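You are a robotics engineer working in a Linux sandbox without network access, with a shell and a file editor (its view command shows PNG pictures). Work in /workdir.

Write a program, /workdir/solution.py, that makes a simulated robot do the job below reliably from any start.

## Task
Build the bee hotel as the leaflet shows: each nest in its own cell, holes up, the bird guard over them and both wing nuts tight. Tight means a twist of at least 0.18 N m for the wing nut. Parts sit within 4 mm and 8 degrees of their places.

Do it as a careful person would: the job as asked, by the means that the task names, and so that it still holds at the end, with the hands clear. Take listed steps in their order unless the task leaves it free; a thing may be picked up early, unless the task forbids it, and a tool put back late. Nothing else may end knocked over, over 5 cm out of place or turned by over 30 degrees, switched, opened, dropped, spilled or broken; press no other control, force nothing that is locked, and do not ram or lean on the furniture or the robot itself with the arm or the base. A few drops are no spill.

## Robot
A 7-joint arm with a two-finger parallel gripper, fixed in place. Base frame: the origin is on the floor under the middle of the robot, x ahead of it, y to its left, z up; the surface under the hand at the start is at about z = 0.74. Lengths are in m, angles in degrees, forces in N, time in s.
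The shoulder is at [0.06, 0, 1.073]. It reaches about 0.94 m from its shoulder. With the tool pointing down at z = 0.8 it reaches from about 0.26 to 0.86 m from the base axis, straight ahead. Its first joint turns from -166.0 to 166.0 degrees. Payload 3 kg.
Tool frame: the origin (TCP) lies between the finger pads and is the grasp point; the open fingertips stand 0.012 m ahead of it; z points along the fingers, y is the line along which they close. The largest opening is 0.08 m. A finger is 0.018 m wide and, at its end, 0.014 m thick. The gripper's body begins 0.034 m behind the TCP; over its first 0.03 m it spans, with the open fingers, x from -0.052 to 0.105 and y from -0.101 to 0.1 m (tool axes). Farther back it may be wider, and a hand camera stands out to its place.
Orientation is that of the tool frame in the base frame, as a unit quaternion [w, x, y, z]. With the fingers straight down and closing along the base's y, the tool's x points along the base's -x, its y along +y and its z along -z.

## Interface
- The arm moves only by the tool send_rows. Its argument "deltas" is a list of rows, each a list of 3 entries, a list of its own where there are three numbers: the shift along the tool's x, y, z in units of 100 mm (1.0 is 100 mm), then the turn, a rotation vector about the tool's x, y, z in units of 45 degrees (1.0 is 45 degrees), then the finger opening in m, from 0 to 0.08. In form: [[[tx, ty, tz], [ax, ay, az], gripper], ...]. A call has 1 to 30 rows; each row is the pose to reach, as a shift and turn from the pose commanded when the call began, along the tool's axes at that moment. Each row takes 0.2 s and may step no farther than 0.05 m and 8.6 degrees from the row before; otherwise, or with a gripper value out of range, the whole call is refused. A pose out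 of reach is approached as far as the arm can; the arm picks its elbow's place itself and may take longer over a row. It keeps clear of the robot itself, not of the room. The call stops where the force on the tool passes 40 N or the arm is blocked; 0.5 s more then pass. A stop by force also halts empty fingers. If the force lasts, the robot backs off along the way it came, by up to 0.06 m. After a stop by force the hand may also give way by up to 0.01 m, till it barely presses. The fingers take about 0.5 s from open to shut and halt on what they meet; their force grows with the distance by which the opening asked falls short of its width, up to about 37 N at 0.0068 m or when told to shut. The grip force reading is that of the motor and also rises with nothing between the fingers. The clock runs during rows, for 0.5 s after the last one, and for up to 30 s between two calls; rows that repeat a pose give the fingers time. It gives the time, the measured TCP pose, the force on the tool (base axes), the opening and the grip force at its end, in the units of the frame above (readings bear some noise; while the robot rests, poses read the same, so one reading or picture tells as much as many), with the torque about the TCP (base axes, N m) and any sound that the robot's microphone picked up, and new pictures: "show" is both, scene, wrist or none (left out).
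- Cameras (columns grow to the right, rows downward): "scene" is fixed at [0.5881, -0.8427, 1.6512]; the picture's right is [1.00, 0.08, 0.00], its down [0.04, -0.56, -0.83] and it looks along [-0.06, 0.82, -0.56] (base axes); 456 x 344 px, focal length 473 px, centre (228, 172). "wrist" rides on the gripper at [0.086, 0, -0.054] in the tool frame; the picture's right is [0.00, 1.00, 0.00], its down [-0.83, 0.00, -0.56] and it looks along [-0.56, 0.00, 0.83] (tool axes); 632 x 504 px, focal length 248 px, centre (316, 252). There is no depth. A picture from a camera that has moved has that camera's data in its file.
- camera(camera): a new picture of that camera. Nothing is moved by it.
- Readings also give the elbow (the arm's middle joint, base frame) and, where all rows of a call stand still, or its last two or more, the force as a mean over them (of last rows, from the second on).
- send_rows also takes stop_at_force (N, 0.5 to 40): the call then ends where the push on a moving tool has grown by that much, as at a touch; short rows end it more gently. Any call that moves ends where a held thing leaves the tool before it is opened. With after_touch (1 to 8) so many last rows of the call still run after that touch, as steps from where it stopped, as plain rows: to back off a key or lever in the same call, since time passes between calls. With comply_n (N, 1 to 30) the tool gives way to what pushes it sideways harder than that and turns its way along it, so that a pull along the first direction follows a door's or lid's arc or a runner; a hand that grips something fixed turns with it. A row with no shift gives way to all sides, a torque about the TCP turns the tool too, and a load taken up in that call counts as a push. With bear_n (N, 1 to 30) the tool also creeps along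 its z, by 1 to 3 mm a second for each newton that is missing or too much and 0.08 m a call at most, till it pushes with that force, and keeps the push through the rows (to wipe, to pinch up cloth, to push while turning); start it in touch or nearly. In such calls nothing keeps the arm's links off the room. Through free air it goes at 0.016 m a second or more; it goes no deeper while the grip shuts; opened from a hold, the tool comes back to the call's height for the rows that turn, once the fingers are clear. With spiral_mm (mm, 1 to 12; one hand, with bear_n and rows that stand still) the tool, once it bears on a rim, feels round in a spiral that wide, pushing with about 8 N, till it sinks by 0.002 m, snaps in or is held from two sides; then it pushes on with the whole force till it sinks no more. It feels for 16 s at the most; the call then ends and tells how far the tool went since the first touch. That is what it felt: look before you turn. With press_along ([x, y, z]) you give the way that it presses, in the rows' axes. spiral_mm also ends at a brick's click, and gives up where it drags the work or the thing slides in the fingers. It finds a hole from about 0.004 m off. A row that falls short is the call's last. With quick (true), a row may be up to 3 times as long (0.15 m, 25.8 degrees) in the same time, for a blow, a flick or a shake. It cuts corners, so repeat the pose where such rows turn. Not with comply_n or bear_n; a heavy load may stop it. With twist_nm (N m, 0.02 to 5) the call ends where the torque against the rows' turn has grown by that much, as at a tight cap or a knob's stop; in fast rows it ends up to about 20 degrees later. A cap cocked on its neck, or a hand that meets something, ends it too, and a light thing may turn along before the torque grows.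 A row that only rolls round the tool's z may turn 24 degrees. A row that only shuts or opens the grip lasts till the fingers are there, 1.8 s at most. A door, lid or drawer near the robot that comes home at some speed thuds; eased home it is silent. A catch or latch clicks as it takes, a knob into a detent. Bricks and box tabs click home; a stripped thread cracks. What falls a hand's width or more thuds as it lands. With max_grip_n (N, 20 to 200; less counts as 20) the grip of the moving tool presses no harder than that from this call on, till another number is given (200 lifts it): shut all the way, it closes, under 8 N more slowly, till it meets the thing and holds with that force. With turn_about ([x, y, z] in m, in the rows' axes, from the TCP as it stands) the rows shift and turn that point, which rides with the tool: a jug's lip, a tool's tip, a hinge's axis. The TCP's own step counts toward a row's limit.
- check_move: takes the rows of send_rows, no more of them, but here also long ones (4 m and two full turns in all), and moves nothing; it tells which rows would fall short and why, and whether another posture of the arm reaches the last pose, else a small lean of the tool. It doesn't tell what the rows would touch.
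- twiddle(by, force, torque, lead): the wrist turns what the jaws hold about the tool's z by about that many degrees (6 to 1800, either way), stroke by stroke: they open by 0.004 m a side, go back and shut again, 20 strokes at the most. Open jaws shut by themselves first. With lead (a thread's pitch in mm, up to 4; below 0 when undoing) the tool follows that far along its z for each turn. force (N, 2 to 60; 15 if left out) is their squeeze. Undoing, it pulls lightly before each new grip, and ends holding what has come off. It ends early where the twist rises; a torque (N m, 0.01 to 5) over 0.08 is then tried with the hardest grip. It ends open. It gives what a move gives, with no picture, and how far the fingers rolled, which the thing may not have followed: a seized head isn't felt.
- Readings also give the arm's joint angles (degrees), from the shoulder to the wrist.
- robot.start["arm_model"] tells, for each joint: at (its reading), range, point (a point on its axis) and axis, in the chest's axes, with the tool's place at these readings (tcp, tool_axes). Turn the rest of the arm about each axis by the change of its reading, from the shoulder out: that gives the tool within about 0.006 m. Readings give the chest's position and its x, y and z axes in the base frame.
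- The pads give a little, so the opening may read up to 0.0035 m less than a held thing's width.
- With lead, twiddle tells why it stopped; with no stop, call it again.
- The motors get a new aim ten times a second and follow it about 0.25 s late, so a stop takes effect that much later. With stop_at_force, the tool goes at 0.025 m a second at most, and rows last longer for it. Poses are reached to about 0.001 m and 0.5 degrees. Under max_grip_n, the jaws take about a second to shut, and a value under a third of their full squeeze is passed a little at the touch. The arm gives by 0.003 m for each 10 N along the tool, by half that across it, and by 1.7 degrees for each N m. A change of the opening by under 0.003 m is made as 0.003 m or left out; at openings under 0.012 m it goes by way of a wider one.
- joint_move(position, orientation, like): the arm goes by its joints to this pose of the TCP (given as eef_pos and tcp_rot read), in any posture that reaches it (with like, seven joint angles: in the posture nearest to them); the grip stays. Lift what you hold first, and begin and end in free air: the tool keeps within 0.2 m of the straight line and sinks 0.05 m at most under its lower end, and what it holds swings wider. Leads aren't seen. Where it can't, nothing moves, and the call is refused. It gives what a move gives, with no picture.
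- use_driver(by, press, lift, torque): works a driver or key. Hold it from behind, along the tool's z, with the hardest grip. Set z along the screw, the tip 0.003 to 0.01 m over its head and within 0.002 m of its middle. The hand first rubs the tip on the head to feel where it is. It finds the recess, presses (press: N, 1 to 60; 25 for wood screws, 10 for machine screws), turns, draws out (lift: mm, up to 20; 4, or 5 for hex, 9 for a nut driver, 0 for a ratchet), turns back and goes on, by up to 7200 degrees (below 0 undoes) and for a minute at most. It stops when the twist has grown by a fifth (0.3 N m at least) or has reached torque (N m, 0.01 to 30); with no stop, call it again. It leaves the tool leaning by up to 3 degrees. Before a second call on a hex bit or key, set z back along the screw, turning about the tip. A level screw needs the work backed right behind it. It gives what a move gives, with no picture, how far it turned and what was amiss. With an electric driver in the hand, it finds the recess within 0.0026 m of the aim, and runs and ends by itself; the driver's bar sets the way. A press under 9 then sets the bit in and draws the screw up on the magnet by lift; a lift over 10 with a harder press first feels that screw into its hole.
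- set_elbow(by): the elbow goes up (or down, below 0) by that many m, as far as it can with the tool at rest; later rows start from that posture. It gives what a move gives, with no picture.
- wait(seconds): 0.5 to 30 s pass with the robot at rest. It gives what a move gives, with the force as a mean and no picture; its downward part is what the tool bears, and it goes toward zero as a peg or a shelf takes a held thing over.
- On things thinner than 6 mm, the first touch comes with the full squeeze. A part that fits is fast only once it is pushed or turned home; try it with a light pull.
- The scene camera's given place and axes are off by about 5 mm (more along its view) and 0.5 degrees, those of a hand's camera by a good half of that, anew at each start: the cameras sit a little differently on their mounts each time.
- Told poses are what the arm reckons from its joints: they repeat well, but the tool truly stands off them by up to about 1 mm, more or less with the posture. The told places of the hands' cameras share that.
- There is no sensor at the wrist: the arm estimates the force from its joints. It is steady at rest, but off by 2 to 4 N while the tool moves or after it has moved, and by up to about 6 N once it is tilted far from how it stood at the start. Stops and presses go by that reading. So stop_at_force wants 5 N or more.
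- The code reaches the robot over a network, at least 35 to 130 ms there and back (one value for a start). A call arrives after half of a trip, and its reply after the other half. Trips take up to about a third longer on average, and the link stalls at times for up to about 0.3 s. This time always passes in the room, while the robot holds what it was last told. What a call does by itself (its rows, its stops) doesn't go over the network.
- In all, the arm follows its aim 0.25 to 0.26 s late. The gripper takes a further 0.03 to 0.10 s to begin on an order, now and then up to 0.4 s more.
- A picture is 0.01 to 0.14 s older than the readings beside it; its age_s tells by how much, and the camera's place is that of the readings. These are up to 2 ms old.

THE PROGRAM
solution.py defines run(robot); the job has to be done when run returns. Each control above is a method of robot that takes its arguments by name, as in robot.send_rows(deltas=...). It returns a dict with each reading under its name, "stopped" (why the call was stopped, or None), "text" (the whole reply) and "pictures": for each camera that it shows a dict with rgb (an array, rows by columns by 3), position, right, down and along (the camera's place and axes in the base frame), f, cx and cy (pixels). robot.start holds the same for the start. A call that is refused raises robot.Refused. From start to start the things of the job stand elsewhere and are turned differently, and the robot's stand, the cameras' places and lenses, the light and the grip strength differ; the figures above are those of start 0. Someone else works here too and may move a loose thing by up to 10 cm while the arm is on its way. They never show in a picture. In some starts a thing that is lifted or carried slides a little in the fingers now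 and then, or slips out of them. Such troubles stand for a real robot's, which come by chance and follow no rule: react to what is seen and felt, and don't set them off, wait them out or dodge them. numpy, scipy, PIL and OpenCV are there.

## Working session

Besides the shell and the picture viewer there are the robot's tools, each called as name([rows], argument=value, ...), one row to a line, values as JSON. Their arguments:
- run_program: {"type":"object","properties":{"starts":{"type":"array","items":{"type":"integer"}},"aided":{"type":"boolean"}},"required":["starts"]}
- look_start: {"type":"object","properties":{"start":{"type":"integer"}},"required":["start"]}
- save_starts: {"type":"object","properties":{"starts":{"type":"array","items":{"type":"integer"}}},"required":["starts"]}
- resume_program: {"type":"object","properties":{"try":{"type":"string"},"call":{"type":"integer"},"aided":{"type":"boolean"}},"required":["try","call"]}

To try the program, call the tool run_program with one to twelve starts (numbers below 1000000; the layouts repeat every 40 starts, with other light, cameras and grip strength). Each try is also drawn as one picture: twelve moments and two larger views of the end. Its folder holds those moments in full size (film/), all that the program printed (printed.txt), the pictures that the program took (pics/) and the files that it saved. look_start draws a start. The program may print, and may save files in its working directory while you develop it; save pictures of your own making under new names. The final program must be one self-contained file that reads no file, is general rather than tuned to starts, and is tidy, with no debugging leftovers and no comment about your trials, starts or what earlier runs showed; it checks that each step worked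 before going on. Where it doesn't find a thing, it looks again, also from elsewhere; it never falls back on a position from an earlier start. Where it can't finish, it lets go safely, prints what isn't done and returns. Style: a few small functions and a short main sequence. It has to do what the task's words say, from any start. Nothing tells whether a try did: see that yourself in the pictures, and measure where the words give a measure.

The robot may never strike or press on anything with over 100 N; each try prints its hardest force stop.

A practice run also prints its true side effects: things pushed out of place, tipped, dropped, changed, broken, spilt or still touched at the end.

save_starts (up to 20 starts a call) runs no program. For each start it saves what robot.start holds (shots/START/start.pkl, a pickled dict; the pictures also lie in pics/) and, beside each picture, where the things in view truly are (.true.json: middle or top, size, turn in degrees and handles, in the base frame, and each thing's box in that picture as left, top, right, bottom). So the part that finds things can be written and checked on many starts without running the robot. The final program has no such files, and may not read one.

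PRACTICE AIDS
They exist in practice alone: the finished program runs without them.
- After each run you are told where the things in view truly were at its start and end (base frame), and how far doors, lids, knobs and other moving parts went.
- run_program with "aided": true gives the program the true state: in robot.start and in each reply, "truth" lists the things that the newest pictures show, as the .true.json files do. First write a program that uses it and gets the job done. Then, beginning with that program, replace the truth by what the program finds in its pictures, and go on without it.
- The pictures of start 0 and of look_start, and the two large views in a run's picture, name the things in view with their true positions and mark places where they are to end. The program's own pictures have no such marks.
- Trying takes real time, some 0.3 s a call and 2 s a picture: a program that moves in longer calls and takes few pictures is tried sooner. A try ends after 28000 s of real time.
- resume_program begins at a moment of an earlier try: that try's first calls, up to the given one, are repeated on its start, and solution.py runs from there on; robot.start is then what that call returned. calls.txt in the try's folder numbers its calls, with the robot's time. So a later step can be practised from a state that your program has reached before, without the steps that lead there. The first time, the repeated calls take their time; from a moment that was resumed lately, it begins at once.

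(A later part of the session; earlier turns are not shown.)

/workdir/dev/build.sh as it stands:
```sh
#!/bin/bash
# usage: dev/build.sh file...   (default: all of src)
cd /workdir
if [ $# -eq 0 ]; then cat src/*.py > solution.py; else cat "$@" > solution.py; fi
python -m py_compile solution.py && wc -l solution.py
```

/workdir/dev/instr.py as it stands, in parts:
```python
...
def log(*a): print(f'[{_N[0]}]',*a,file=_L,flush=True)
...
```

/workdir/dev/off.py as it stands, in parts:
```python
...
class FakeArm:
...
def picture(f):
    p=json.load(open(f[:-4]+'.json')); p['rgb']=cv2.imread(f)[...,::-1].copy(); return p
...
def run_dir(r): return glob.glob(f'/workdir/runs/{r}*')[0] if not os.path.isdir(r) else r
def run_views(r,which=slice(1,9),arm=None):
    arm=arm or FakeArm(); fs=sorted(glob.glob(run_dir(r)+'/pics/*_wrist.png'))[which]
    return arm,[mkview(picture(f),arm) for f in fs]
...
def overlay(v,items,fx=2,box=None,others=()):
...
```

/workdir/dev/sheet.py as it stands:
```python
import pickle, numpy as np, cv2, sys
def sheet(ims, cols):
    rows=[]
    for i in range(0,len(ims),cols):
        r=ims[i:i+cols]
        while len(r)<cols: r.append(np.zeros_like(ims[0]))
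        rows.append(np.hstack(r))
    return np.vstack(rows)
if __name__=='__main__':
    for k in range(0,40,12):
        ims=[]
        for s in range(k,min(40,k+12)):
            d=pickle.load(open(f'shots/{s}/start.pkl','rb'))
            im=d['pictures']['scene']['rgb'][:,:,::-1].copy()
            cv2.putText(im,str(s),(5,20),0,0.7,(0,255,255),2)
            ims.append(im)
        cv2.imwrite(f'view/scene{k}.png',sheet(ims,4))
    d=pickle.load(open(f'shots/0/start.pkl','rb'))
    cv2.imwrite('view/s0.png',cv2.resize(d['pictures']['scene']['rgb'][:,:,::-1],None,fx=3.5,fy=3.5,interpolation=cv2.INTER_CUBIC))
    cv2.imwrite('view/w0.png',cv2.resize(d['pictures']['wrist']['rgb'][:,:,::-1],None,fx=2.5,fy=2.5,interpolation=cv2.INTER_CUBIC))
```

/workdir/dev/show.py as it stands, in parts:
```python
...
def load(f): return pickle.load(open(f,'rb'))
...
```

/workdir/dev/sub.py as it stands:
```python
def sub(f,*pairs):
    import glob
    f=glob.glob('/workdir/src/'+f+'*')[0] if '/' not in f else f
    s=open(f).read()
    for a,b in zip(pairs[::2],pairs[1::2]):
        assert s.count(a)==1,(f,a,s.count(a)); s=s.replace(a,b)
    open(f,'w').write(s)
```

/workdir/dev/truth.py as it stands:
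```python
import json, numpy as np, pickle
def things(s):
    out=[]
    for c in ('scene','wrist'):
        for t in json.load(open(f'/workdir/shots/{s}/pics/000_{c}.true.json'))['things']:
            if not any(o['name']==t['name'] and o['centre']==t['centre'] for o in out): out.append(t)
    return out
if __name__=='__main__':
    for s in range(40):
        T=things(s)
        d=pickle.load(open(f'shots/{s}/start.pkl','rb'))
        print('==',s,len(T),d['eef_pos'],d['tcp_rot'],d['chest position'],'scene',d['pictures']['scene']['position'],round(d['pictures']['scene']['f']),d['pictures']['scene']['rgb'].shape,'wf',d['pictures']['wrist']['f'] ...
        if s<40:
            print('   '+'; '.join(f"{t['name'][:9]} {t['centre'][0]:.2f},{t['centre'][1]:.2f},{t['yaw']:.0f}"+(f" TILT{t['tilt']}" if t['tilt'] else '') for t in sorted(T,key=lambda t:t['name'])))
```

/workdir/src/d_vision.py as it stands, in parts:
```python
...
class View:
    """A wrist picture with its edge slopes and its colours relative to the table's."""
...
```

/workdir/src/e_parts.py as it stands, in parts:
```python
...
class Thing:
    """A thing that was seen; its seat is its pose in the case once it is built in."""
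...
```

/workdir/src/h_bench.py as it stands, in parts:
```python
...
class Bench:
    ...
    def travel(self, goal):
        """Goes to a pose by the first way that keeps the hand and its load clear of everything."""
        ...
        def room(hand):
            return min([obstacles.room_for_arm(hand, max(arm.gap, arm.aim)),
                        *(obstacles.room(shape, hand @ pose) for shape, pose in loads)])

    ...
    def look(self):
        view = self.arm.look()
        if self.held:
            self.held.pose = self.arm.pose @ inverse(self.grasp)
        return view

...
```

```bash
cd /workdir && python - <<'E'
import sys; sys.path.insert(0,'dev')
from sub import sub
sub('h_','needed = min(14, room(arm.pose) - 1.5, room(goal) - 1.5)','needed = min(14, 0.7 * min(room(arm.pose), room(goal)) - 1.5)')
sub('i_','        bench.travel(hand)\n        view = bench.look()\n','        (bench.arm.go if attempt else bench.travel)(hand)\n        view = bench.look()\n')
E
dev/build.sh src/*.py dev/instr.py
cat > dev/lg.sh <<'E'
#!/bin/bash
# usage: dev/lg.sh RUN [fromcall]  -- compact log
f=$(ls -d /workdir/runs/$1* | head -1)/log.txt
grep -v '^  File\|^    [a-z~^ ]\|pose off\|  find ' $f | awk -F'[][]' -v n=${2:-0} '{ if ($2+0>=n || $2=="") print }' | sed 's/np.float64//g; s/array//g; s/  */ /g; s/-0\. /0 /g; s/0\. /0 /g' | cut -c1-${3:-260}
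E
chmod +x dev/lg.sh
```

```text
1147 solution.py
```

run_program(starts=[45])

```text
start 45: the program ran to its end; ended at 66 s after 34 calls; force stops 0; side effects: none; picture: runs/012_start45/film.png
truly, at the start (base frame, m): bee hotel case middle [0.455, 0.539, 0.814], turned -46.0 degrees; long divider middle [0.571, 0.267, 0.79], turned -48.0 degrees; short divider middle [0.506, 0.246, 0.79], turned -48.0 degrees; spacer middle [0.705, 0.433, 0.759], turned 120.0 degrees; short divider middle [0.463, 0.208, 0.79], turned -48.0 degrees; spacer middle [0.59, 0.454, 0.759], turned 71.0 degrees; pale nest block middle [0.37, 0.704, 0.785], turned -140.0 degrees; reed bundle middle [0.078, 0.773, 0.785], turned -53.0 degrees; red nest block middle [0.341, 0.353, 0.785], turned 85.0 degrees; grey nest block middle [0.013, 0.694, 0.785], turned -28.0 degrees; brown nest block middle [0.231, 0.716, 0.785], turned 52.0 degrees; reed bundle middle [0.189, 0.633, 0.785], turned -17.0 degrees; nest log middle [0.254, 0.518, 0.785], turned -57.0 degrees; bird guard middle [0.67, 0.35, 0.748], turned -48.0 degrees; wing nut middle [0.611, 0.13, 0.772], turned -48.0 degrees; wing nut middle [0.567, 0.092, 0.772], turned -48.0 degrees
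truly, at the end (base frame, m): bee hotel case middle [0.455, 0.539, 0.814], turned -46.0 degrees; long divider middle [0.356, 0.511, 0.828], turned -146.0 degrees; short divider middle [0.506, 0.246, 0.79], turned -48.0 degrees; short divider middle [0.463, 0.208, 0.79], turned -48.0 degrees; pale nest block middle [0.37, 0.704, 0.785], turned -140.0 degrees; reed bundle middle [0.078, 0.773, 0.785], turned -53.0 degrees; red nest block middle [0.341, 0.353, 0.785], turned 85.0 degrees; grey nest block middle [0.013, 0.694, 0.785], turned -28.0 degrees; brown nest block middle [0.231, 0.716, 0.785], turned 52.0 degrees; reed bundle middle [0.189, 0.633, 0.785], turned -17.0 degrees; nest log middle [0.254, 0.518, 0.785], turned -57.0 degrees; bird guard middle [0.67, 0.35, 0.748], turned -48.0 degrees; leaflet middle [0.638, 0.706, 0.873], turned -52.0 degrees; divider board middle [0.545, 0.203, 0.754], turned -48.0 degrees
[]
~~~~~~~~~~~~~~~~~~~~~~~~~~~~~~~^^^^^^
  File "solution.py", line 890, in travel
    return arm.go(*corners)
           ~~~~~~^^^^^^^^^^
  File "solution.py", line 199, in go
    raise Trouble(f"the arm did not arrive ({self.reply['stopped'] or 'out of reach'})")
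<run_path>.Trouble: the arm did not arrive (stopped in row 13: the held thing left the tool; the commanded pose is now the measured one)
```

```bash
cd /workdir && dev/lg.sh 012 25 600; ls runs/012*/film
```

```text
[27] fit long divider 0.66 [-0.2 -0.19 0 0 0 0.2 ] [27]
[29] fit long divider 0.74 [-0.18 -0.15 0 0 0 -0.01] [29, 27]
[31] feel True left [0 0 0.] F [2.0, -1.1, 1.5] j [29.6, 27.0, 2.2, 122.9, -1.9, 30.4, -98.9] 
[32] grip 0 gap 6.1 f 33.4 
[34] CALL send_rows {} | time_s: 66.0 ; eef_pos: [0.3992, 0.5467, 0.9738] ; ft_force: [1.1, 0.4, 2.2] ; wrist_torque: [-0.02, 0.14, -0.08] ; opening: 0.0 ; grasp_force: 23.4 ; joint angles: [47.7, 22.4, 11.7, 103.2, -5.4, 55.2, -72.5] ; stopped in row 13: the held thing left the tool; the commanded pose is now the measured one
[34] TROUBLE in line_up : the arm did not arrive (stopped in row 13: the held thing left the tool; the commanded pose is now the measured one)
[34] TROUBLE in install : the arm did not arrive (stopped in row 13: the held thing left the tool; the commanded pose is now the measured one)
[34] Traceback (most recent call last):
 (bench.arm.go if attempt else bench.travel)(hand)
<run_path>.Trouble: the arm did not arrive (stopped in row 13: the held thing left the tool; the commanded pose is now the measured one)

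00_0s.png
01_6s.png
02_11s.png
03_11s.png
04_17s.png
05_24s.png
06_32s.png
07_54s.png
08_60s.png
09_60s.png
10_66s.png
11_66s.png
```

View /workdir/runs/012_start45/film.png

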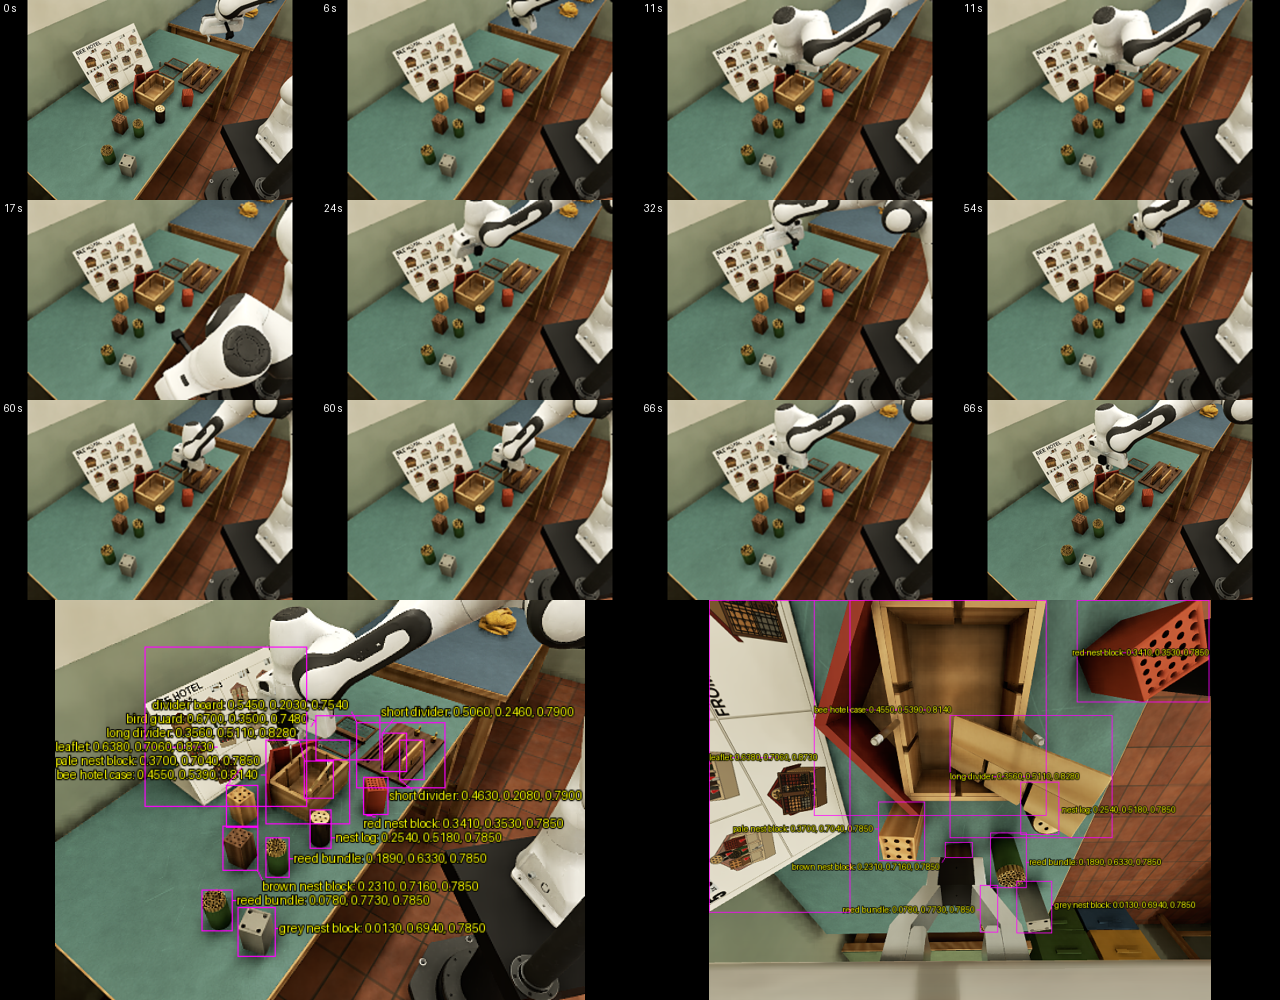

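run_program(starts=[0,41,44,45])

```text
start 0: the program ran to its end; ended at 125 s after 67 calls; force stops 0; side effects: hotel short0 is still touched; picture: runs/013_start0/film.png
truly, at the start (base frame, m): bee hotel case middle [0.423, 0.431, 0.814], turned -78.0 degrees; long divider middle [0.577, 0.189, 0.79], turned -35.0 degrees; short divider middle [0.519, 0.154, 0.79], turned -35.0 degrees; spacer middle [0.723, 0.294, 0.759], turned -92.0 degrees; short divider middle [0.486, 0.106, 0.79], turned -35.0 degrees; spacer middle [0.586, 0.306, 0.759], turned 119.0 degrees; pale nest block middle [0.155, 0.542, 0.785], turned 5.0 degrees; reed bundle middle [-0.007, 0.553, 0.785], turned -10.0 degrees; red nest block middle [0.082, 0.587, 0.785], turned -126.0 degrees; grey nest block middle [0.193, 0.63, 0.785], turned -100.0 degrees; brown nest block middle [0.319, 0.679, 0.785], turned 106.0 degrees; reed bundle middle [0.064, 0.754, 0.785], turned -168.0 degrees; nest log middle [0.255, 0.311, 0.785], turned 97.0 degrees; bird guard middle [0.804, 0.307, 0.748], turned -73.0 degrees; wing nut middle [0.647, 0.065, 0.772], turned -35.0 degrees; wing nut middle [0.614, 0.018, 0.772], turned -35.0 degrees
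truly, at the end (base frame, m): bee hotel case middle [0.423, 0.431, 0.814], turned -78.0 degrees; long divider middle [0.388, 0.423, 0.788], turned 102.0 degrees; short divider middle [0.382, 0.453, 0.862], turned 12.0 degrees; spacer middle [0.723, 0.294, 0.759], turned -92.0 degrees; short divider middle [0.486, 0.106, 0.79], turned -35.0 degrees; spacer middle [0.586, 0.306, 0.759], turned 119.0 degrees; pale nest block middle [0.155, 0.542, 0.785], turned 5.0 degrees; reed bundle middle [-0.007, 0.553, 0.785], turned -10.0 degrees; red nest block middle [0.082, 0.587, 0.785], turned -126.0 degrees; grey nest block middle [0.193, 0.63, 0.785], turned -100.0 degrees; brown nest block middle [0.319, 0.679, 0.785], turned 106.0 degrees; reed bundle middle [0.064, 0.754, 0.785], turned -168.0 degrees; nest log middle [0.255, 0.311, 0.785], turned 97.0 degrees; bird guard middle [0.804, 0.307, 0.748], turned -73.0 degrees; wing nut middle [0.647, 0.065, 0.772], turned -35.0 degrees; wing nut middle [0.614, 0.018, 0.772], turned -35.0 degrees
[]
long divider seated True
^^^^^^^^^^^^^^^^^^^^
  File "solution.py", line 1031, in put
    pose, rise = line_up(bench, goal_of, on_case)
                 ~~~~~~~^^^^^^^^^^^^^^^^^^^^^^^^^
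  File "solution.py", line 1131, in g
    try: r=f(*a,**k)
           ~^^^^^^^^
  File "solution.py", line 1024, in line_up
    raise Trouble(f"the {held.kind.name} does not line up")
<run_path>.Trouble: the short divider does not line up

start 41: the program ran to its end; ended at 162 s after 106 calls; force stops 0; side effects: none; picture: runs/013_start41/film.png
truly, at the start (base frame, m): bee hotel case middle [0.39, 0.511, 0.814], turned 50.0 degrees; long divider middle [0.516, 0.315, 0.79], turned -43.0 degrees; short divider middle [0.453, 0.289, 0.79], turned -43.0 degrees; spacer middle [0.303, 0.394, 0.759], turned -159.0 degrees; short divider middle [0.414, 0.246, 0.79], turned -43.0 degrees; spacer middle [0.427, 0.272, 0.774], turned -92.0 degrees; pale nest block middle [0.13, 0.566, 0.785], turned -43.0 degrees; reed bundle middle [0.148, 0.775, 0.785], turned -78.0 degrees; red nest block middle [0.058, 0.838, 0.785], turned 170.0 degrees; grey nest block middle [0.209, 0.628, 0.785], turned 119.0 degrees; brown nest block middle [0.316, 0.848, 0.785], turned 1.0 degrees; reed bundle middle [0.096, 0.691, 0.785], turned 44.0 degrees; nest log middle [0.265, 0.352, 0.785], turned -70.0 degrees; bird guard middle [0.717, 0.414, 0.748], turned -116.0 degrees; wing nut middle [0.567, 0.183, 0.772], turned -43.0 degrees; wing nut middle [0.528, 0.14, 0.772], turned -43.0 degrees
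truly, at the end (base frame, m): bee hotel case middle [0.39, 0.511, 0.814], turned 50.0 degrees; long divider middle [0.417, 0.488, 0.788], turned -130.0 degrees; short divider middle [0.398, 0.466, 0.788], turned -40.0 degrees; spacer middle [0.303, 0.394, 0.759], turned -159.0 degrees; short divider middle [0.436, 0.51, 0.788], turned -40.0 degrees; spacer middle [0.464, 0.448, 0.842], turned -65.0 degrees; pale nest block middle [0.13, 0.566, 0.785], turned -43.0 degrees; reed bundle middle [0.148, 0.775, 0.785], turned -78.0 degrees; red nest block middle [0.058, 0.838, 0.785], turned 170.0 degrees; grey nest block middle [0.209, 0.628, 0.785], turned 119.0 degrees; brown nest block middle [0.316, 0.848, 0.785], turned 1.0 degrees; reed bundle middle [0.096, 0.691, 0.785], turned 44.0 degrees; nest log middle [0.265, 0.352, 0.785], turned -70.0 degrees; bird guard middle [0.717, 0.414, 0.748], turned -116.0 degrees; wing nut middle [0.567, 0.183, 0.772], turned -43.0 degrees; wing nut middle [0.528, 0.14, 0.772], turned -43.0 degrees
[]
long divider seated True
short divider seated True
short divider seated True
spacer seated True
.py", line 1145, in run
    try: _run(_Robot(robot))
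         ~~~~^^^^^^^^^^^^^^^
  File "solution.py", line 1088, in run
    install(bench, kind, seat)
    ~~~~~~~^^^^^^^^^^^^^^^^^^^
  File "solution.py", line 1131, in g
    try: r=f(*a,**k)
           ~^^^^^^^^
  File "solution.py", line 1062, in install
    twin, grasp = way
    ^^^^^^^^^^^
TypeError: cannot unpack non-iterable NoneType object

start 44: the program ran to its end; ended at 92 s after 49 calls; force stops 0; side effects: none; picture: runs/013_start44/film.png
truly, at the start (base frame, m): bee hotel case middle [0.66, 0.111, 0.814], turned 1.0 degrees; long divider middle [0.597, -0.16, 0.79], turned -90.0 degrees; short divider middle [0.535, -0.132, 0.79], turned -90.0 degrees; spacer middle [0.443, -0.206, 0.759], turned -160.0 degrees; short divider middle [0.477, -0.132, 0.79], turned -90.0 degrees; spacer middle [0.419, -0.305, 0.759], turned -31.0 degrees; pale nest block middle [0.781, 0.443, 0.785], turned -112.0 degrees; reed bundle middle [0.514, 0.579, 0.785], turned 58.0 degrees; red nest block middle [0.614, 0.466, 0.785], turned 111.0 degrees; grey nest block middle [0.559, 0.376, 0.785], turned -86.0 degrees; brown nest block middle [0.691, 0.349, 0.785], turned 0.0 degrees; reed bundle middle [0.565, 0.292, 0.785], turned -110.0 degrees; nest log middle [0.739, 0.578, 0.785], turned 79.0 degrees; bird guard middle [0.804, -0.169, 0.748], turned -95.0 degrees; wing nut middle [0.535, -0.288, 0.772], turned -90.0 degrees; wing nut middle [0.477, -0.288, 0.772], turned -90.0 degrees
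truly, at the end (base frame, m): bee hotel case middle [0.66, 0.111, 0.814], turned 1.0 degrees; long divider middle [0.661, 0.076, 0.788], turned -180.0 degrees; short divider middle [0.535, -0.132, 0.79], turned -90.0 degrees; spacer middle [0.443, -0.206, 0.759], turned -160.0 degrees; short divider middle [0.477, -0.132, 0.79], turned -90.0 degrees; spacer middle [0.419, -0.305, 0.759], turned -31.0 degrees; pale nest block middle [0.781, 0.443, 0.785], turned -112.0 degrees; reed bundle middle [0.514, 0.579, 0.785], turned 58.0 degrees; red nest block middle [0.614, 0.466, 0.785], turned 111.0 degrees; grey nest block middle [0.559, 0.376, 0.785], turned -86.0 degrees; brown nest block middle [0.691, 0.349, 0.785], turned 0.0 degrees; reed bundle middle [0.565, 0.292, 0.785], turned -110.0 degrees; nest log middle [0.739, 0.578, 0.785], turned 79.0 degrees; bird guard middle [0.804, -0.169, 0.748], turned -95.0 degrees; wing nut middle [0.535, -0.288, 0.772], turned -90.0 degrees; wing nut middle [0.477, -0.288, 0.772], turned -90.0 degrees
[]
long divider seated True
ll(bench, kind, seat)
    ~~~~~~~^^^^^^^^^^^^^^^^^^^
  File "solution.py", line 1131, in g
    try: r=f(*a,**k)
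           ~^^^^^^^^
  File "solution.py", line 1064, in install
    views = bench.locate(thing, polar(thing.pose @ twin @ grasp)[5])
  File "solution.py", line 945, in locate
    raise Trouble(f"the {thing.kind.name} has been moved")
<run_path>.Trouble: the short divider has been moved

start 45: the program ran to its end; ended at 66 s after 34 calls; force stops 0; side effects: none; picture: runs/013_start45/film.png
truly, at the start (base frame, m): bee hotel case middle [0.455, 0.539, 0.814], turned -46.0 degrees; long divider middle [0.571, 0.267, 0.79], turned -48.0 degrees; short divider middle [0.506, 0.246, 0.79], turned -48.0 degrees; spacer middle [0.705, 0.433, 0.759], turned 120.0 degrees; short divider middle [0.463, 0.208, 0.79], turned -48.0 degrees; spacer middle [0.59, 0.454, 0.759], turned 71.0 degrees; pale nest block middle [0.37, 0.704, 0.785], turned -140.0 degrees; reed bundle middle [0.078, 0.773, 0.785], turned -53.0 degrees; red nest block middle [0.341, 0.353, 0.785], turned 85.0 degrees; grey nest block middle [0.013, 0.694, 0.785], turned -28.0 degrees; brown nest block middle [0.231, 0.716, 0.785], turned 52.0 degrees; reed bundle middle [0.189, 0.633, 0.785], turned -17.0 degrees; nest log middle [0.254, 0.518, 0.785], turned -57.0 degrees; bird guard middle [0.67, 0.35, 0.748], turned -48.0 degrees; wing nut middle [0.611, 0.13, 0.772], turned -48.0 degrees; wing nut middle [0.567, 0.092, 0.772], turned -48.0 degrees
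truly, at the end (base frame, m): bee hotel case middle [0.455, 0.539, 0.814], turned -46.0 degrees; long divider middle [0.574, 0.265, 0.79], turned -48.0 degrees; short divider middle [0.506, 0.246, 0.79], turned -48.0 degrees; spacer middle [0.705, 0.433, 0.759], turned 120.0 degrees; short divider middle [0.463, 0.208, 0.79], turned -48.0 degrees; spacer middle [0.59, 0.454, 0.759], turned 71.0 degrees; pale nest block middle [0.37, 0.704, 0.785], turned -140.0 degrees; reed bundle middle [0.078, 0.773, 0.785], turned -53.0 degrees; red nest block middle [0.341, 0.353, 0.785], turned 85.0 degrees; grey nest block middle [0.013, 0.694, 0.785], turned -28.0 degrees; brown nest block middle [0.231, 0.716, 0.785], turned 52.0 degrees; reed bundle middle [0.189, 0.633, 0.785], turned -17.0 degrees; nest log middle [0.254, 0.518, 0.785], turned -57.0 degrees; bird guard middle [0.67, 0.35, 0.748], turned -48.0 degrees; wing nut middle [0.611, 0.131, 0.772], turned -48.0 degrees; divider board middle [0.545, 0.203, 0.754], turned -48.0 degrees
[]
~~~~~~~~~~~~~~~~~~~~~~~~~~~~~~~~^^^^^^
  File "solution.py", line 890, in travel
    return arm.go(*corners)
           ~~~~~~^^^^^^^^^^
  File "solution.py", line 199, in go
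    raise Trouble(f"the arm did not arrive ({self.reply['stopped'] or 'out of reach'})")
<run_path>.Trouble: the arm did not arrive (stopped in row 4: the held thing left the tool; the commanded pose is now the measured one)
```

```bash
cd /workdir && for s in 0 41 44 45; do echo "#### $s"; dev/lg.sh 013_start$s 25 330; done; cat runs/013_start45/calls.txt | tail -5
```

```text
#### 0
[25] fit case 0.95 [-1.82 -0.04 0 0 0 0.01] [19, 21, 23, 25]
[25] === surveyed, mount [-0.45 0.86 2.53 0.23 0.12 0.02] bias [-0.11 0.83 1. ] (19.7s)
[25] plan long divider [576.67 16.62 818. 0 0 -51.39] g [43. 0 63.] 
[27] fit long divider 0.94 [-0.06 -0.07 0 0 0 -0.05] [27]
[29] fit long divider 0.92 [-0.48 0.36 0 0 0 0 ] [29, 27]
[31] feel True left [0 0 0.] F [0.2, -0.1, 1.6] j [36.7, 29.9, -19.3, 120.7, 17.7, 32.1, 39.3] 
[32] grip 0 gap 5.9 f 37.4 
[36] fit long divider hand 0.78 [ 0.22 0.09 0.63 -0.23 -0.28 0.18] [36]
[36] fit case 0.92 [ 0.13 -0.11 0 0 0 0.01] [36]
[38] fit long divider hand 0.84 [-0.07 0.09 0.46 0.16 0.27 -0.09] [38]
[38] fit case 0.84 [ 0.06 -0.13 0 0 0 0.01] [38]
[39] lined up rise 1 [565.08 55.57 891.22 0 0 46.56] in case [ 0 0 12. 0 0 180.] 
[40] feel True left [ 0 0 0.] F [0.9, -0.5, 0.3] j [53.7, 26.6, 1.8, 123.9, -1.4, 29.3, -45.8] 
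[41] grip 13 gap 13.0 f 0.0 
[43] fit long divider 0.91 [ 0.27 -0.82 -0.95 0.63 -0.04 0.12] [43]
[43] === installed long divider t=81.9 
[43] plan short divider [493.94 17.12 818. 0 0 128.04] g [-16. 0 63.] 
[43] plan short divider [449.81 12.59 818. 0 0 -47.19] g [16. 0 63.] 
[45] fit short divider 0.90 [-0.21 -0.86 0 0 0 0.05] [45]
[47] fit short divider 0.94 [ 0.29 0.06 0 0 0 0.03] [47, 45]
[49] feel True left [ 0 0 0.] F [0.6, -0.8, 1.7] j [28.5, 19.0, -10.3, 138.0, 8.4, 23.9, -134.1] 
[50] grip 0 gap 5.9 f 36.5 
[53] fit short divider hand 0.95 [ 0.8 0.09 -0.9 -0.17 -0.64 0.13] [53]
[53] fit case 0.95 [ 0.15 0.18 0 0 0 -0.05] [53]
[56] fit short divider hand 0.93 [-0.57 0.03 0.76 0.15 0.35 -0.12] [56]
[56] fit case 0.74 [-0.23 0.04 0 0 0 0.05] [56]
[59] fit short divider hand 0.92 [ 1.26 -0.01 -0.31 -0.16 1.35 0.1 ] [59]
[59] fit case 0.91 [ 0.02 -0.05 0 0 0 -0.05] [59]
[61] fit short divider hand 0.92 [-0.69 -0.02 -0.98 0.03 -1.83 0.03] [61]
[61] fit case 0.91 [ 0.25 0.15 0 0 0 0.01] [61]
[64] fit short divider hand 0.94 [-1.38 -0.01 0.79 0.11 1.78 -0.07] [64]
[64] fit case 0.69 [-0.07 0.12 0 0 0 0.05] [64]
[67] fit short divider hand 0.95 [ 1.49 0.02 -1.24 -0.19 -1.72 0.06] [67]
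[67] fit case 0.82 [-0.03 -0.09 0 0 0 -0.05] [67]
[67] TROUBLE in line_up : the short divider does not line up
[67] TROUBLE in install : the short divider does not line up
[67] Traceback (most recent call last):
<run_path>.Trouble: the short divider does not line up

#### 41
[26] fit case 0.97 [ 1.22 -1.76 0 0 0 -0.17] [20, 22, 24, 26]
[26] === surveyed, mount [ 3.59 -2.35 -0.98 -0.18 -0.33 -0.07] bias [-0.45 0.45 1.5 ] (19.3s)
[26] plan long divider [545.95 39.04 818. 0 0 98.17] g [43. 0 63.] 
[29] fit long divider 0.78 [ 0.26 -0.4 0 0 0 0.02] [29]
[31] fit long divider 0.84 [ 0.25 -0.15 0 0 0 0.04] [31, 29]
[33] feel True left [0 0 0.] F [-0.5, 0.5, 1.0] j [52.3, 25.2, -12.3, 127.6, 11.2, 28.0, -106.0] 
[34] grip 0 gap 5.9 f 31.0 
[37] fit long divider hand 0.87 [ 0.65 0.25 -0.28 0.14 0.41 0.1 ] [37]
[37] fit case 0.96 [ 0.23 0.21 0 0 0 0 ] [37]
[39] fit long divider hand 0.79 [-0.1 -0.09 -0.1 0.06 -0.04 0.07] [39]
[39] fit case 0.92 [-0.25 0.12 0 0 0 0 ] [39]
[41] fit long divider hand 0.79 [-0.09 0.02 0.05 -0.02 0.11 -0.02] [41]
[41] fit case 0.94 [ 0.17 0.08 0 0 0 -0.01] [41]
[42] lined up rise 1 [647.81 53.43 892.95 0 0 -3.72] in case [ 0 0 12. 0 0 0.] 
[43] CALL send_rows {'stop_at_force': 8.0} | time_s: 79.5 ; eef_pos: [0.4455, 0.5203, 0.8831] ; ft_force: [-0.2, 0.3, 1.2] ; wrist_torque: [0.2, 0.36, -0.25] ; opening: 0.0059 ; grasp_force: 31.3 ; joint angles: [70.6, 31.6, -18.7, 105.1, 13.9, 45.0, -5.3] ; stopped in row 4: the force on the tool changed by as much as was asked
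[43] feel False left [-0.44 0.01 67.15] F [-0.2, 0.3, 1.2] j [70.6, 31.6, -18.7, 105.1, 13.9, 45.0, -5.3] 
[46] fit long divider hand 0.83 [ 0.06 -0.01 1.48 -0.08 1.22 0.01] [46]
[46] fit case 0.95 [-0.06 -0.18 0 0 0 0.03] [46]
[48] fit long divider hand 0.79 [-0.14 -0.08 -0.25 0.05 0.14 0.07] [48]
[48] fit case 0.93 [-0.15 0.33 0 0 0 -0.05] [48]
[49] lined up rise 1 [648.01 53.46 891.69 0 0 -3.7 ] in case [ 0 0 12. 0 0 0.] 
[50] feel True left [0 0 0.] F [0.2, 1.2, -1.5] j [69.1, 38.8, -16.7, 104.0, 16.4, 39.5, -6.5] 
[51] grip 13 gap 12.9 f 0.1 
[53] fit long divider 0.98 [-0.2 -0.96 0.82 0.21 -0.21 0.25] [53]
[53] === installed long divider t=90.3 
[53] plan short divider [484.6 38.05 818. 0 0 98.99] g [16. 0 63.] 
[53] plan short divider [427.66 36.81 818. 0 0 100.31] g [16. 0 63.] 
[55] fit short divider 0.65 [-0.18 0.11 0 0 0 0.17] [55]
[57] fit short divider 0.83 [-0.02 0.09 0 0 0 -0.05] [57, 55]
[59] feel True left [0 0 0.] F [-0.5, 0.7, 1.3] j [54.4, 18.5, -14.6, 139.7, 12.3, 23.0, -108.0] 
[60] grip 0 gap 5.9 f 30.8 
[63] fit short divider hand 0.89 [ 0.21 0.24 -1.13 0.14 -0.11 0.15] [63]
[63] fit case 0.97 [-0.23 -0.51 0 0 0 0.06] [63]
[65] fit short divider hand 0.87 [-0.23 -0.02 1.35 0 0.46 -0.07] [65]
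[65] fit case 0.94 [ 0.28 0.16 0 0 0 -0.03] [65]
[67] fit short divider hand 0.90 [-0.09 -0.01 -0.11 -0.05 -0.08 0.01] [67]
[67] fit case 0.94 [-0.19 -0.11 0 0 0 0.02] [67]
[68] lined up rise 1 [576.54 55.53 890.39 0 0 84.13] in case [-29. 0 12. 0 0 90.] 
[69] feel True left [0 0 0.] F [0.3, -1.0, 0.7] j [65.2, 28.8, -9.2, 121.0, 8.6, 30.7, -90.0] 
[70] grip 13 gap 12.9 f 0.0 
[72] fit short divider 0.97 [ 0.45 0.02 2.41 -0.07 -0.26 0.12] [72]
[72] === installed short divider t=115.6 
[72] plan short divider [427.66 36.81 818. 0 0 100.31] g [16. 0 63.] 
[74] fit short divider 0.85 [-0.31 -0.13 0 0 0 0.11] [74]
[76] fit short divider 0.92 [-0.21 0 0 0 0 -0.02] [76, 74]
[78] feel True left [0 0 0.] F [-0.6, 1.3, -0.3] j [58.7, 12.4, -19.2, 150.6, 13.1, 18.1, -109.8] 
[79] grip 0 gap 5.9 f 31.2 
[82] fit short divider hand 0.92 [-0.27 0.25 0.5 0.12 -0.09 0.05] [82]
[82] fit case 0.96 [ 0.03 0.08 0 0 0 0.01] [82]
[84] fit short divider hand 0.93 [ 0.1 0 -0.1 0.02 0.22 0.01] [84]
[84] fit case 0.95 [ 0.07 0.06 0 0 0 0.02] [84]
[85] lined up rise 1 [634.47 54.98 890.52 0 0 84.69] in case [29. 0 12. 0 0 90.] 
[86] feel True left [0 0 0.] F [2.4, 1.4, 0.7] j [67.3, 36.4, -12.8, 107.3, 12.9, 37.9, -92.9] 
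[87] grip 13 gap 12.9 f 0.0 
[89] fit short divider 0.95 [-0.08 -0.5 0.42 -0.33 -0.2 -0.02] [89]
[89] === installed short divider t=138.5 
[89] plan spacer NONE 
[89] plan spacer [456.46 36.43 788.46 0 0 38.57] g [ 0 0 34.] 
[91] fit spacer 0.76 [-0.42 -0.03 0.39 0 0 0 ] [91]
[93] fit spacer 0.74 [-0.14 0 -0.08 0 0 0 ] [93, 91]
[95] feel True left [0 0 0.] F [0.0, 1.2, -0.6] j [60.4, 21.4, -19.5, 143.8, 24.1, 17.0, -56.2] 
[96] grip 0 gap 12.1 f 31.1 
[99] fit spacer hand 0.80 [-0.66 0.2 0.23 -0.08 -0.01 -0.02] [99]
[99] fit case 0.94 [ 0.24 0.03 0 0 0 -0.02] [99]
[101] fit spacer hand 0.70 [ 0.7 0.14 -0.42 0.66 -0.34 0 ] [101]
[101] fit case 0.92 [-0.41 0.04 0 0 0 0.02] [101]
[102] lined up rise 1 [602.88 47.94 927.87 0 0 46.65] in case [ 0 -61. 82. 0 0 45.] 
[103] feel True left [ 0 0 0.] F [0.7, 0.7, -0.2] j [70.1, 28.9, -22.6, 115.2, 16.9, 39.0, -57.7] 
[104] grip 20 gap 19.5 f 0.0 
[106] fit spacer 0.77 [ 0.47 -0.33 0.25 0.11 -0.04 0 ] [106]
[106] === installed spacer t=162.0 
[106] plan spacer NONE 
[106] plan spacer NONE 
[106] Traceback (most recent call last):
TypeError: cannot unpack non-iterable NoneType object

#### 44
[25] fit case 0.97 [-0.77 -2.12 0 0 0 -0.09] [19, 21, 23, 25]
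[25] === surveyed, mount [ 1.03 -2.34 6.79 0.03 0.09 -0.06] bias [-0.1 -0.8 1.21] (19.8s)
[25] plan long divider [549.92 -12.29 818. 0 0 102.17] g [43. 0 63.] 
[28] fit long divider 0.75 [ 0.18 0 0 0 0 0.25] [28]
[30] fit long divider 0.82 [-0.3 -0.35 0 0 0 0.02] [30, 28]
[32] feel True left [0 0 0.] F [0.2, 0.2, 2.0] j [9.8, 27.0, -20.8, 126.2, 19.4, 29.8, -116.1] 
[33] grip 0 gap 6.1 f 30.8 
[36] fit long divider hand 0.90 [ 0.22 0.02 0.34 -0.32 0.09 -0.18] [36]
[36] fit case 0.94 [ 0.11 -0.05 0 0 0 0 ] [36]
[38] fit long divider hand 0.90 [-0.12 0.01 0 0.01 -0.06 -0.01] [38]
[38] fit case 0.89 [-0.12 0.22 0 0 0 -0.05] [38]
[39] lined up rise 1 [648.29 6.75 890.47 0 0 -6.33] in case [ 0 0 12. 0 0 0.] 
[40] feel True left [0 0 0.] F [0.9, -0.4, -1.6] j [30.4, 41.0, -25.3, 103.5, 24.7, 40.9, -8.7] 
[41] grip 13 gap 13.0 f 0.2 
[43] fit long divider 0.96 [-0.22 0.09 1.25 0.64 0.78 -0.07] [43]
[43] === installed long divider t=81.6 
[43] plan short divider [489.29 -13.76 818. 0 0 103.66] g [16. 0 63.] 
[43] plan short divider [433.41 -15.59 818. 0 0 105.46] g [16. 0 63.] 
[45] fit short divider 0.55 [ 0.31 0.4 0 0 0 0.21] [45]
[49] TROUBLE in install : the short divider has been moved
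[49] Traceback (most recent call last):
<run_path>.Trouble: the short divider has been moved

#### 45
[27] fit long divider 0.70 [-0.35 0.1 0 0 0 0.14] [27]
[29] fit long divider 0.76 [-0.36 0.04 0 0 0 -0.01] [29, 27]
[31] feel True left [0 0 0.] F [-0.3, 0.2, 1.9] j [29.5, 26.9, 2.4, 123.2, -2.3, 29.9, -98.4] 
[32] grip 0 gap 5.3 f 32.8 
[34] CALL send_rows {} | time_s: 66.0 ; eef_pos: [0.5403, 0.3006, 0.9739] ; ft_force: [0.6, 0.6, 1.6] ; wrist_torque: [-0.08, 0.11, -0.07] ; opening: 0.0 ; grasp_force: 23.0 ; joint angles: [27.7, 9.8, 4.5, 121.3, -1.0, 49.0, -99.3] ; heard: thud ; stopped in row 4: the held thing left the tool; the commanded pose is now the mea
[34] TROUBLE in line_up : the arm did not arrive (stopped in row 4: the held thing left the tool; the commanded pose is now the measured one)
[34] TROUBLE in install : the arm did not arrive (stopped in row 4: the held thing left the tool; the commanded pose is now the measured one)
[34] Traceback (most recent call last):
 (bench.arm.go if attempt else bench.travel)(hand)
<run_path>.Trouble: the arm did not arrive (stopped in row 4: the held thing left the tool; the commanded pose is now the measured one)

30 60.3 s send_rows
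31 62.2 s send_rows
32 63.4 s send_rows
33 64.8 s send_rows
34 66.0 s send_rows
```

```bash
cd /workdir && cat >> dev/off.py <<'E'
def kind_named(n): return next(v for v in globals().values() if isinstance(v,Kind) and v.name==n)
class Replay:
    def __init__(s,r):
        s.d=run_dir(r); s.F=pickle.load(open(s.d+'/fits.pkl','rb')); s.files=sorted(glob.glob(s.d+'/pics/*_wrist.png')); s.arm=FakeArm()
        s.cams=[int(l.split()[0]) for l in open(s.d+'/calls.txt') if l.split()[-1]=='camera']
        s.files=[f for f in s.files if not f.endswith('/000_wrist.png')]
    def view(s,n,hand,gap):
        p=picture(s.files[s.cams.index(n)]); s.arm.pose=hand; s.arm.gap=gap; v=View(p,s.arm); v.rgb=p['rgb']; v.n=n; v.age=p.get('age_s'); return v
    def get(s,n,name=None,k=0):
        f=[f for f in s.F if f['views'][0][0]==n and (name is None or f['name'].startswith(name))][k]; s.arm.mount=f['mount']
        f['V']=[s.view(*v) for v in f['views']]; f['shape']=kind_named(f['name']).shape; f['O']=[Thing(kind_named(a),b) for a,b in f['others']]; return f
    def show(s,n,name=None,fx=1.5,box=None,which='after',k=0):
        f=s.get(n,name,k); im=overlay(f['V'][0],[(f['shape'],f[which])],fx,box,f['O']); cv2.putText(im,f"{n} {f['share']:.2f}",(5,20),0,0.6,(0,255,255),2); return im
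E
python - <<'E'
import sys; sys.path.insert(0,'dev')
from off import *
R=Replay('013_start0'); R1=Replay('013_start41')
b=(216,0,416,470)
cv2.imwrite('view/a.png',sheet([R.show(38,'long',2,b),R.show(61,'short',2,b),R.show(64,'short',2,b),R1.show(67,'short',2,b),R1.show(101,'spacer',2,b)],5))
E
```

```text
(no output)
```

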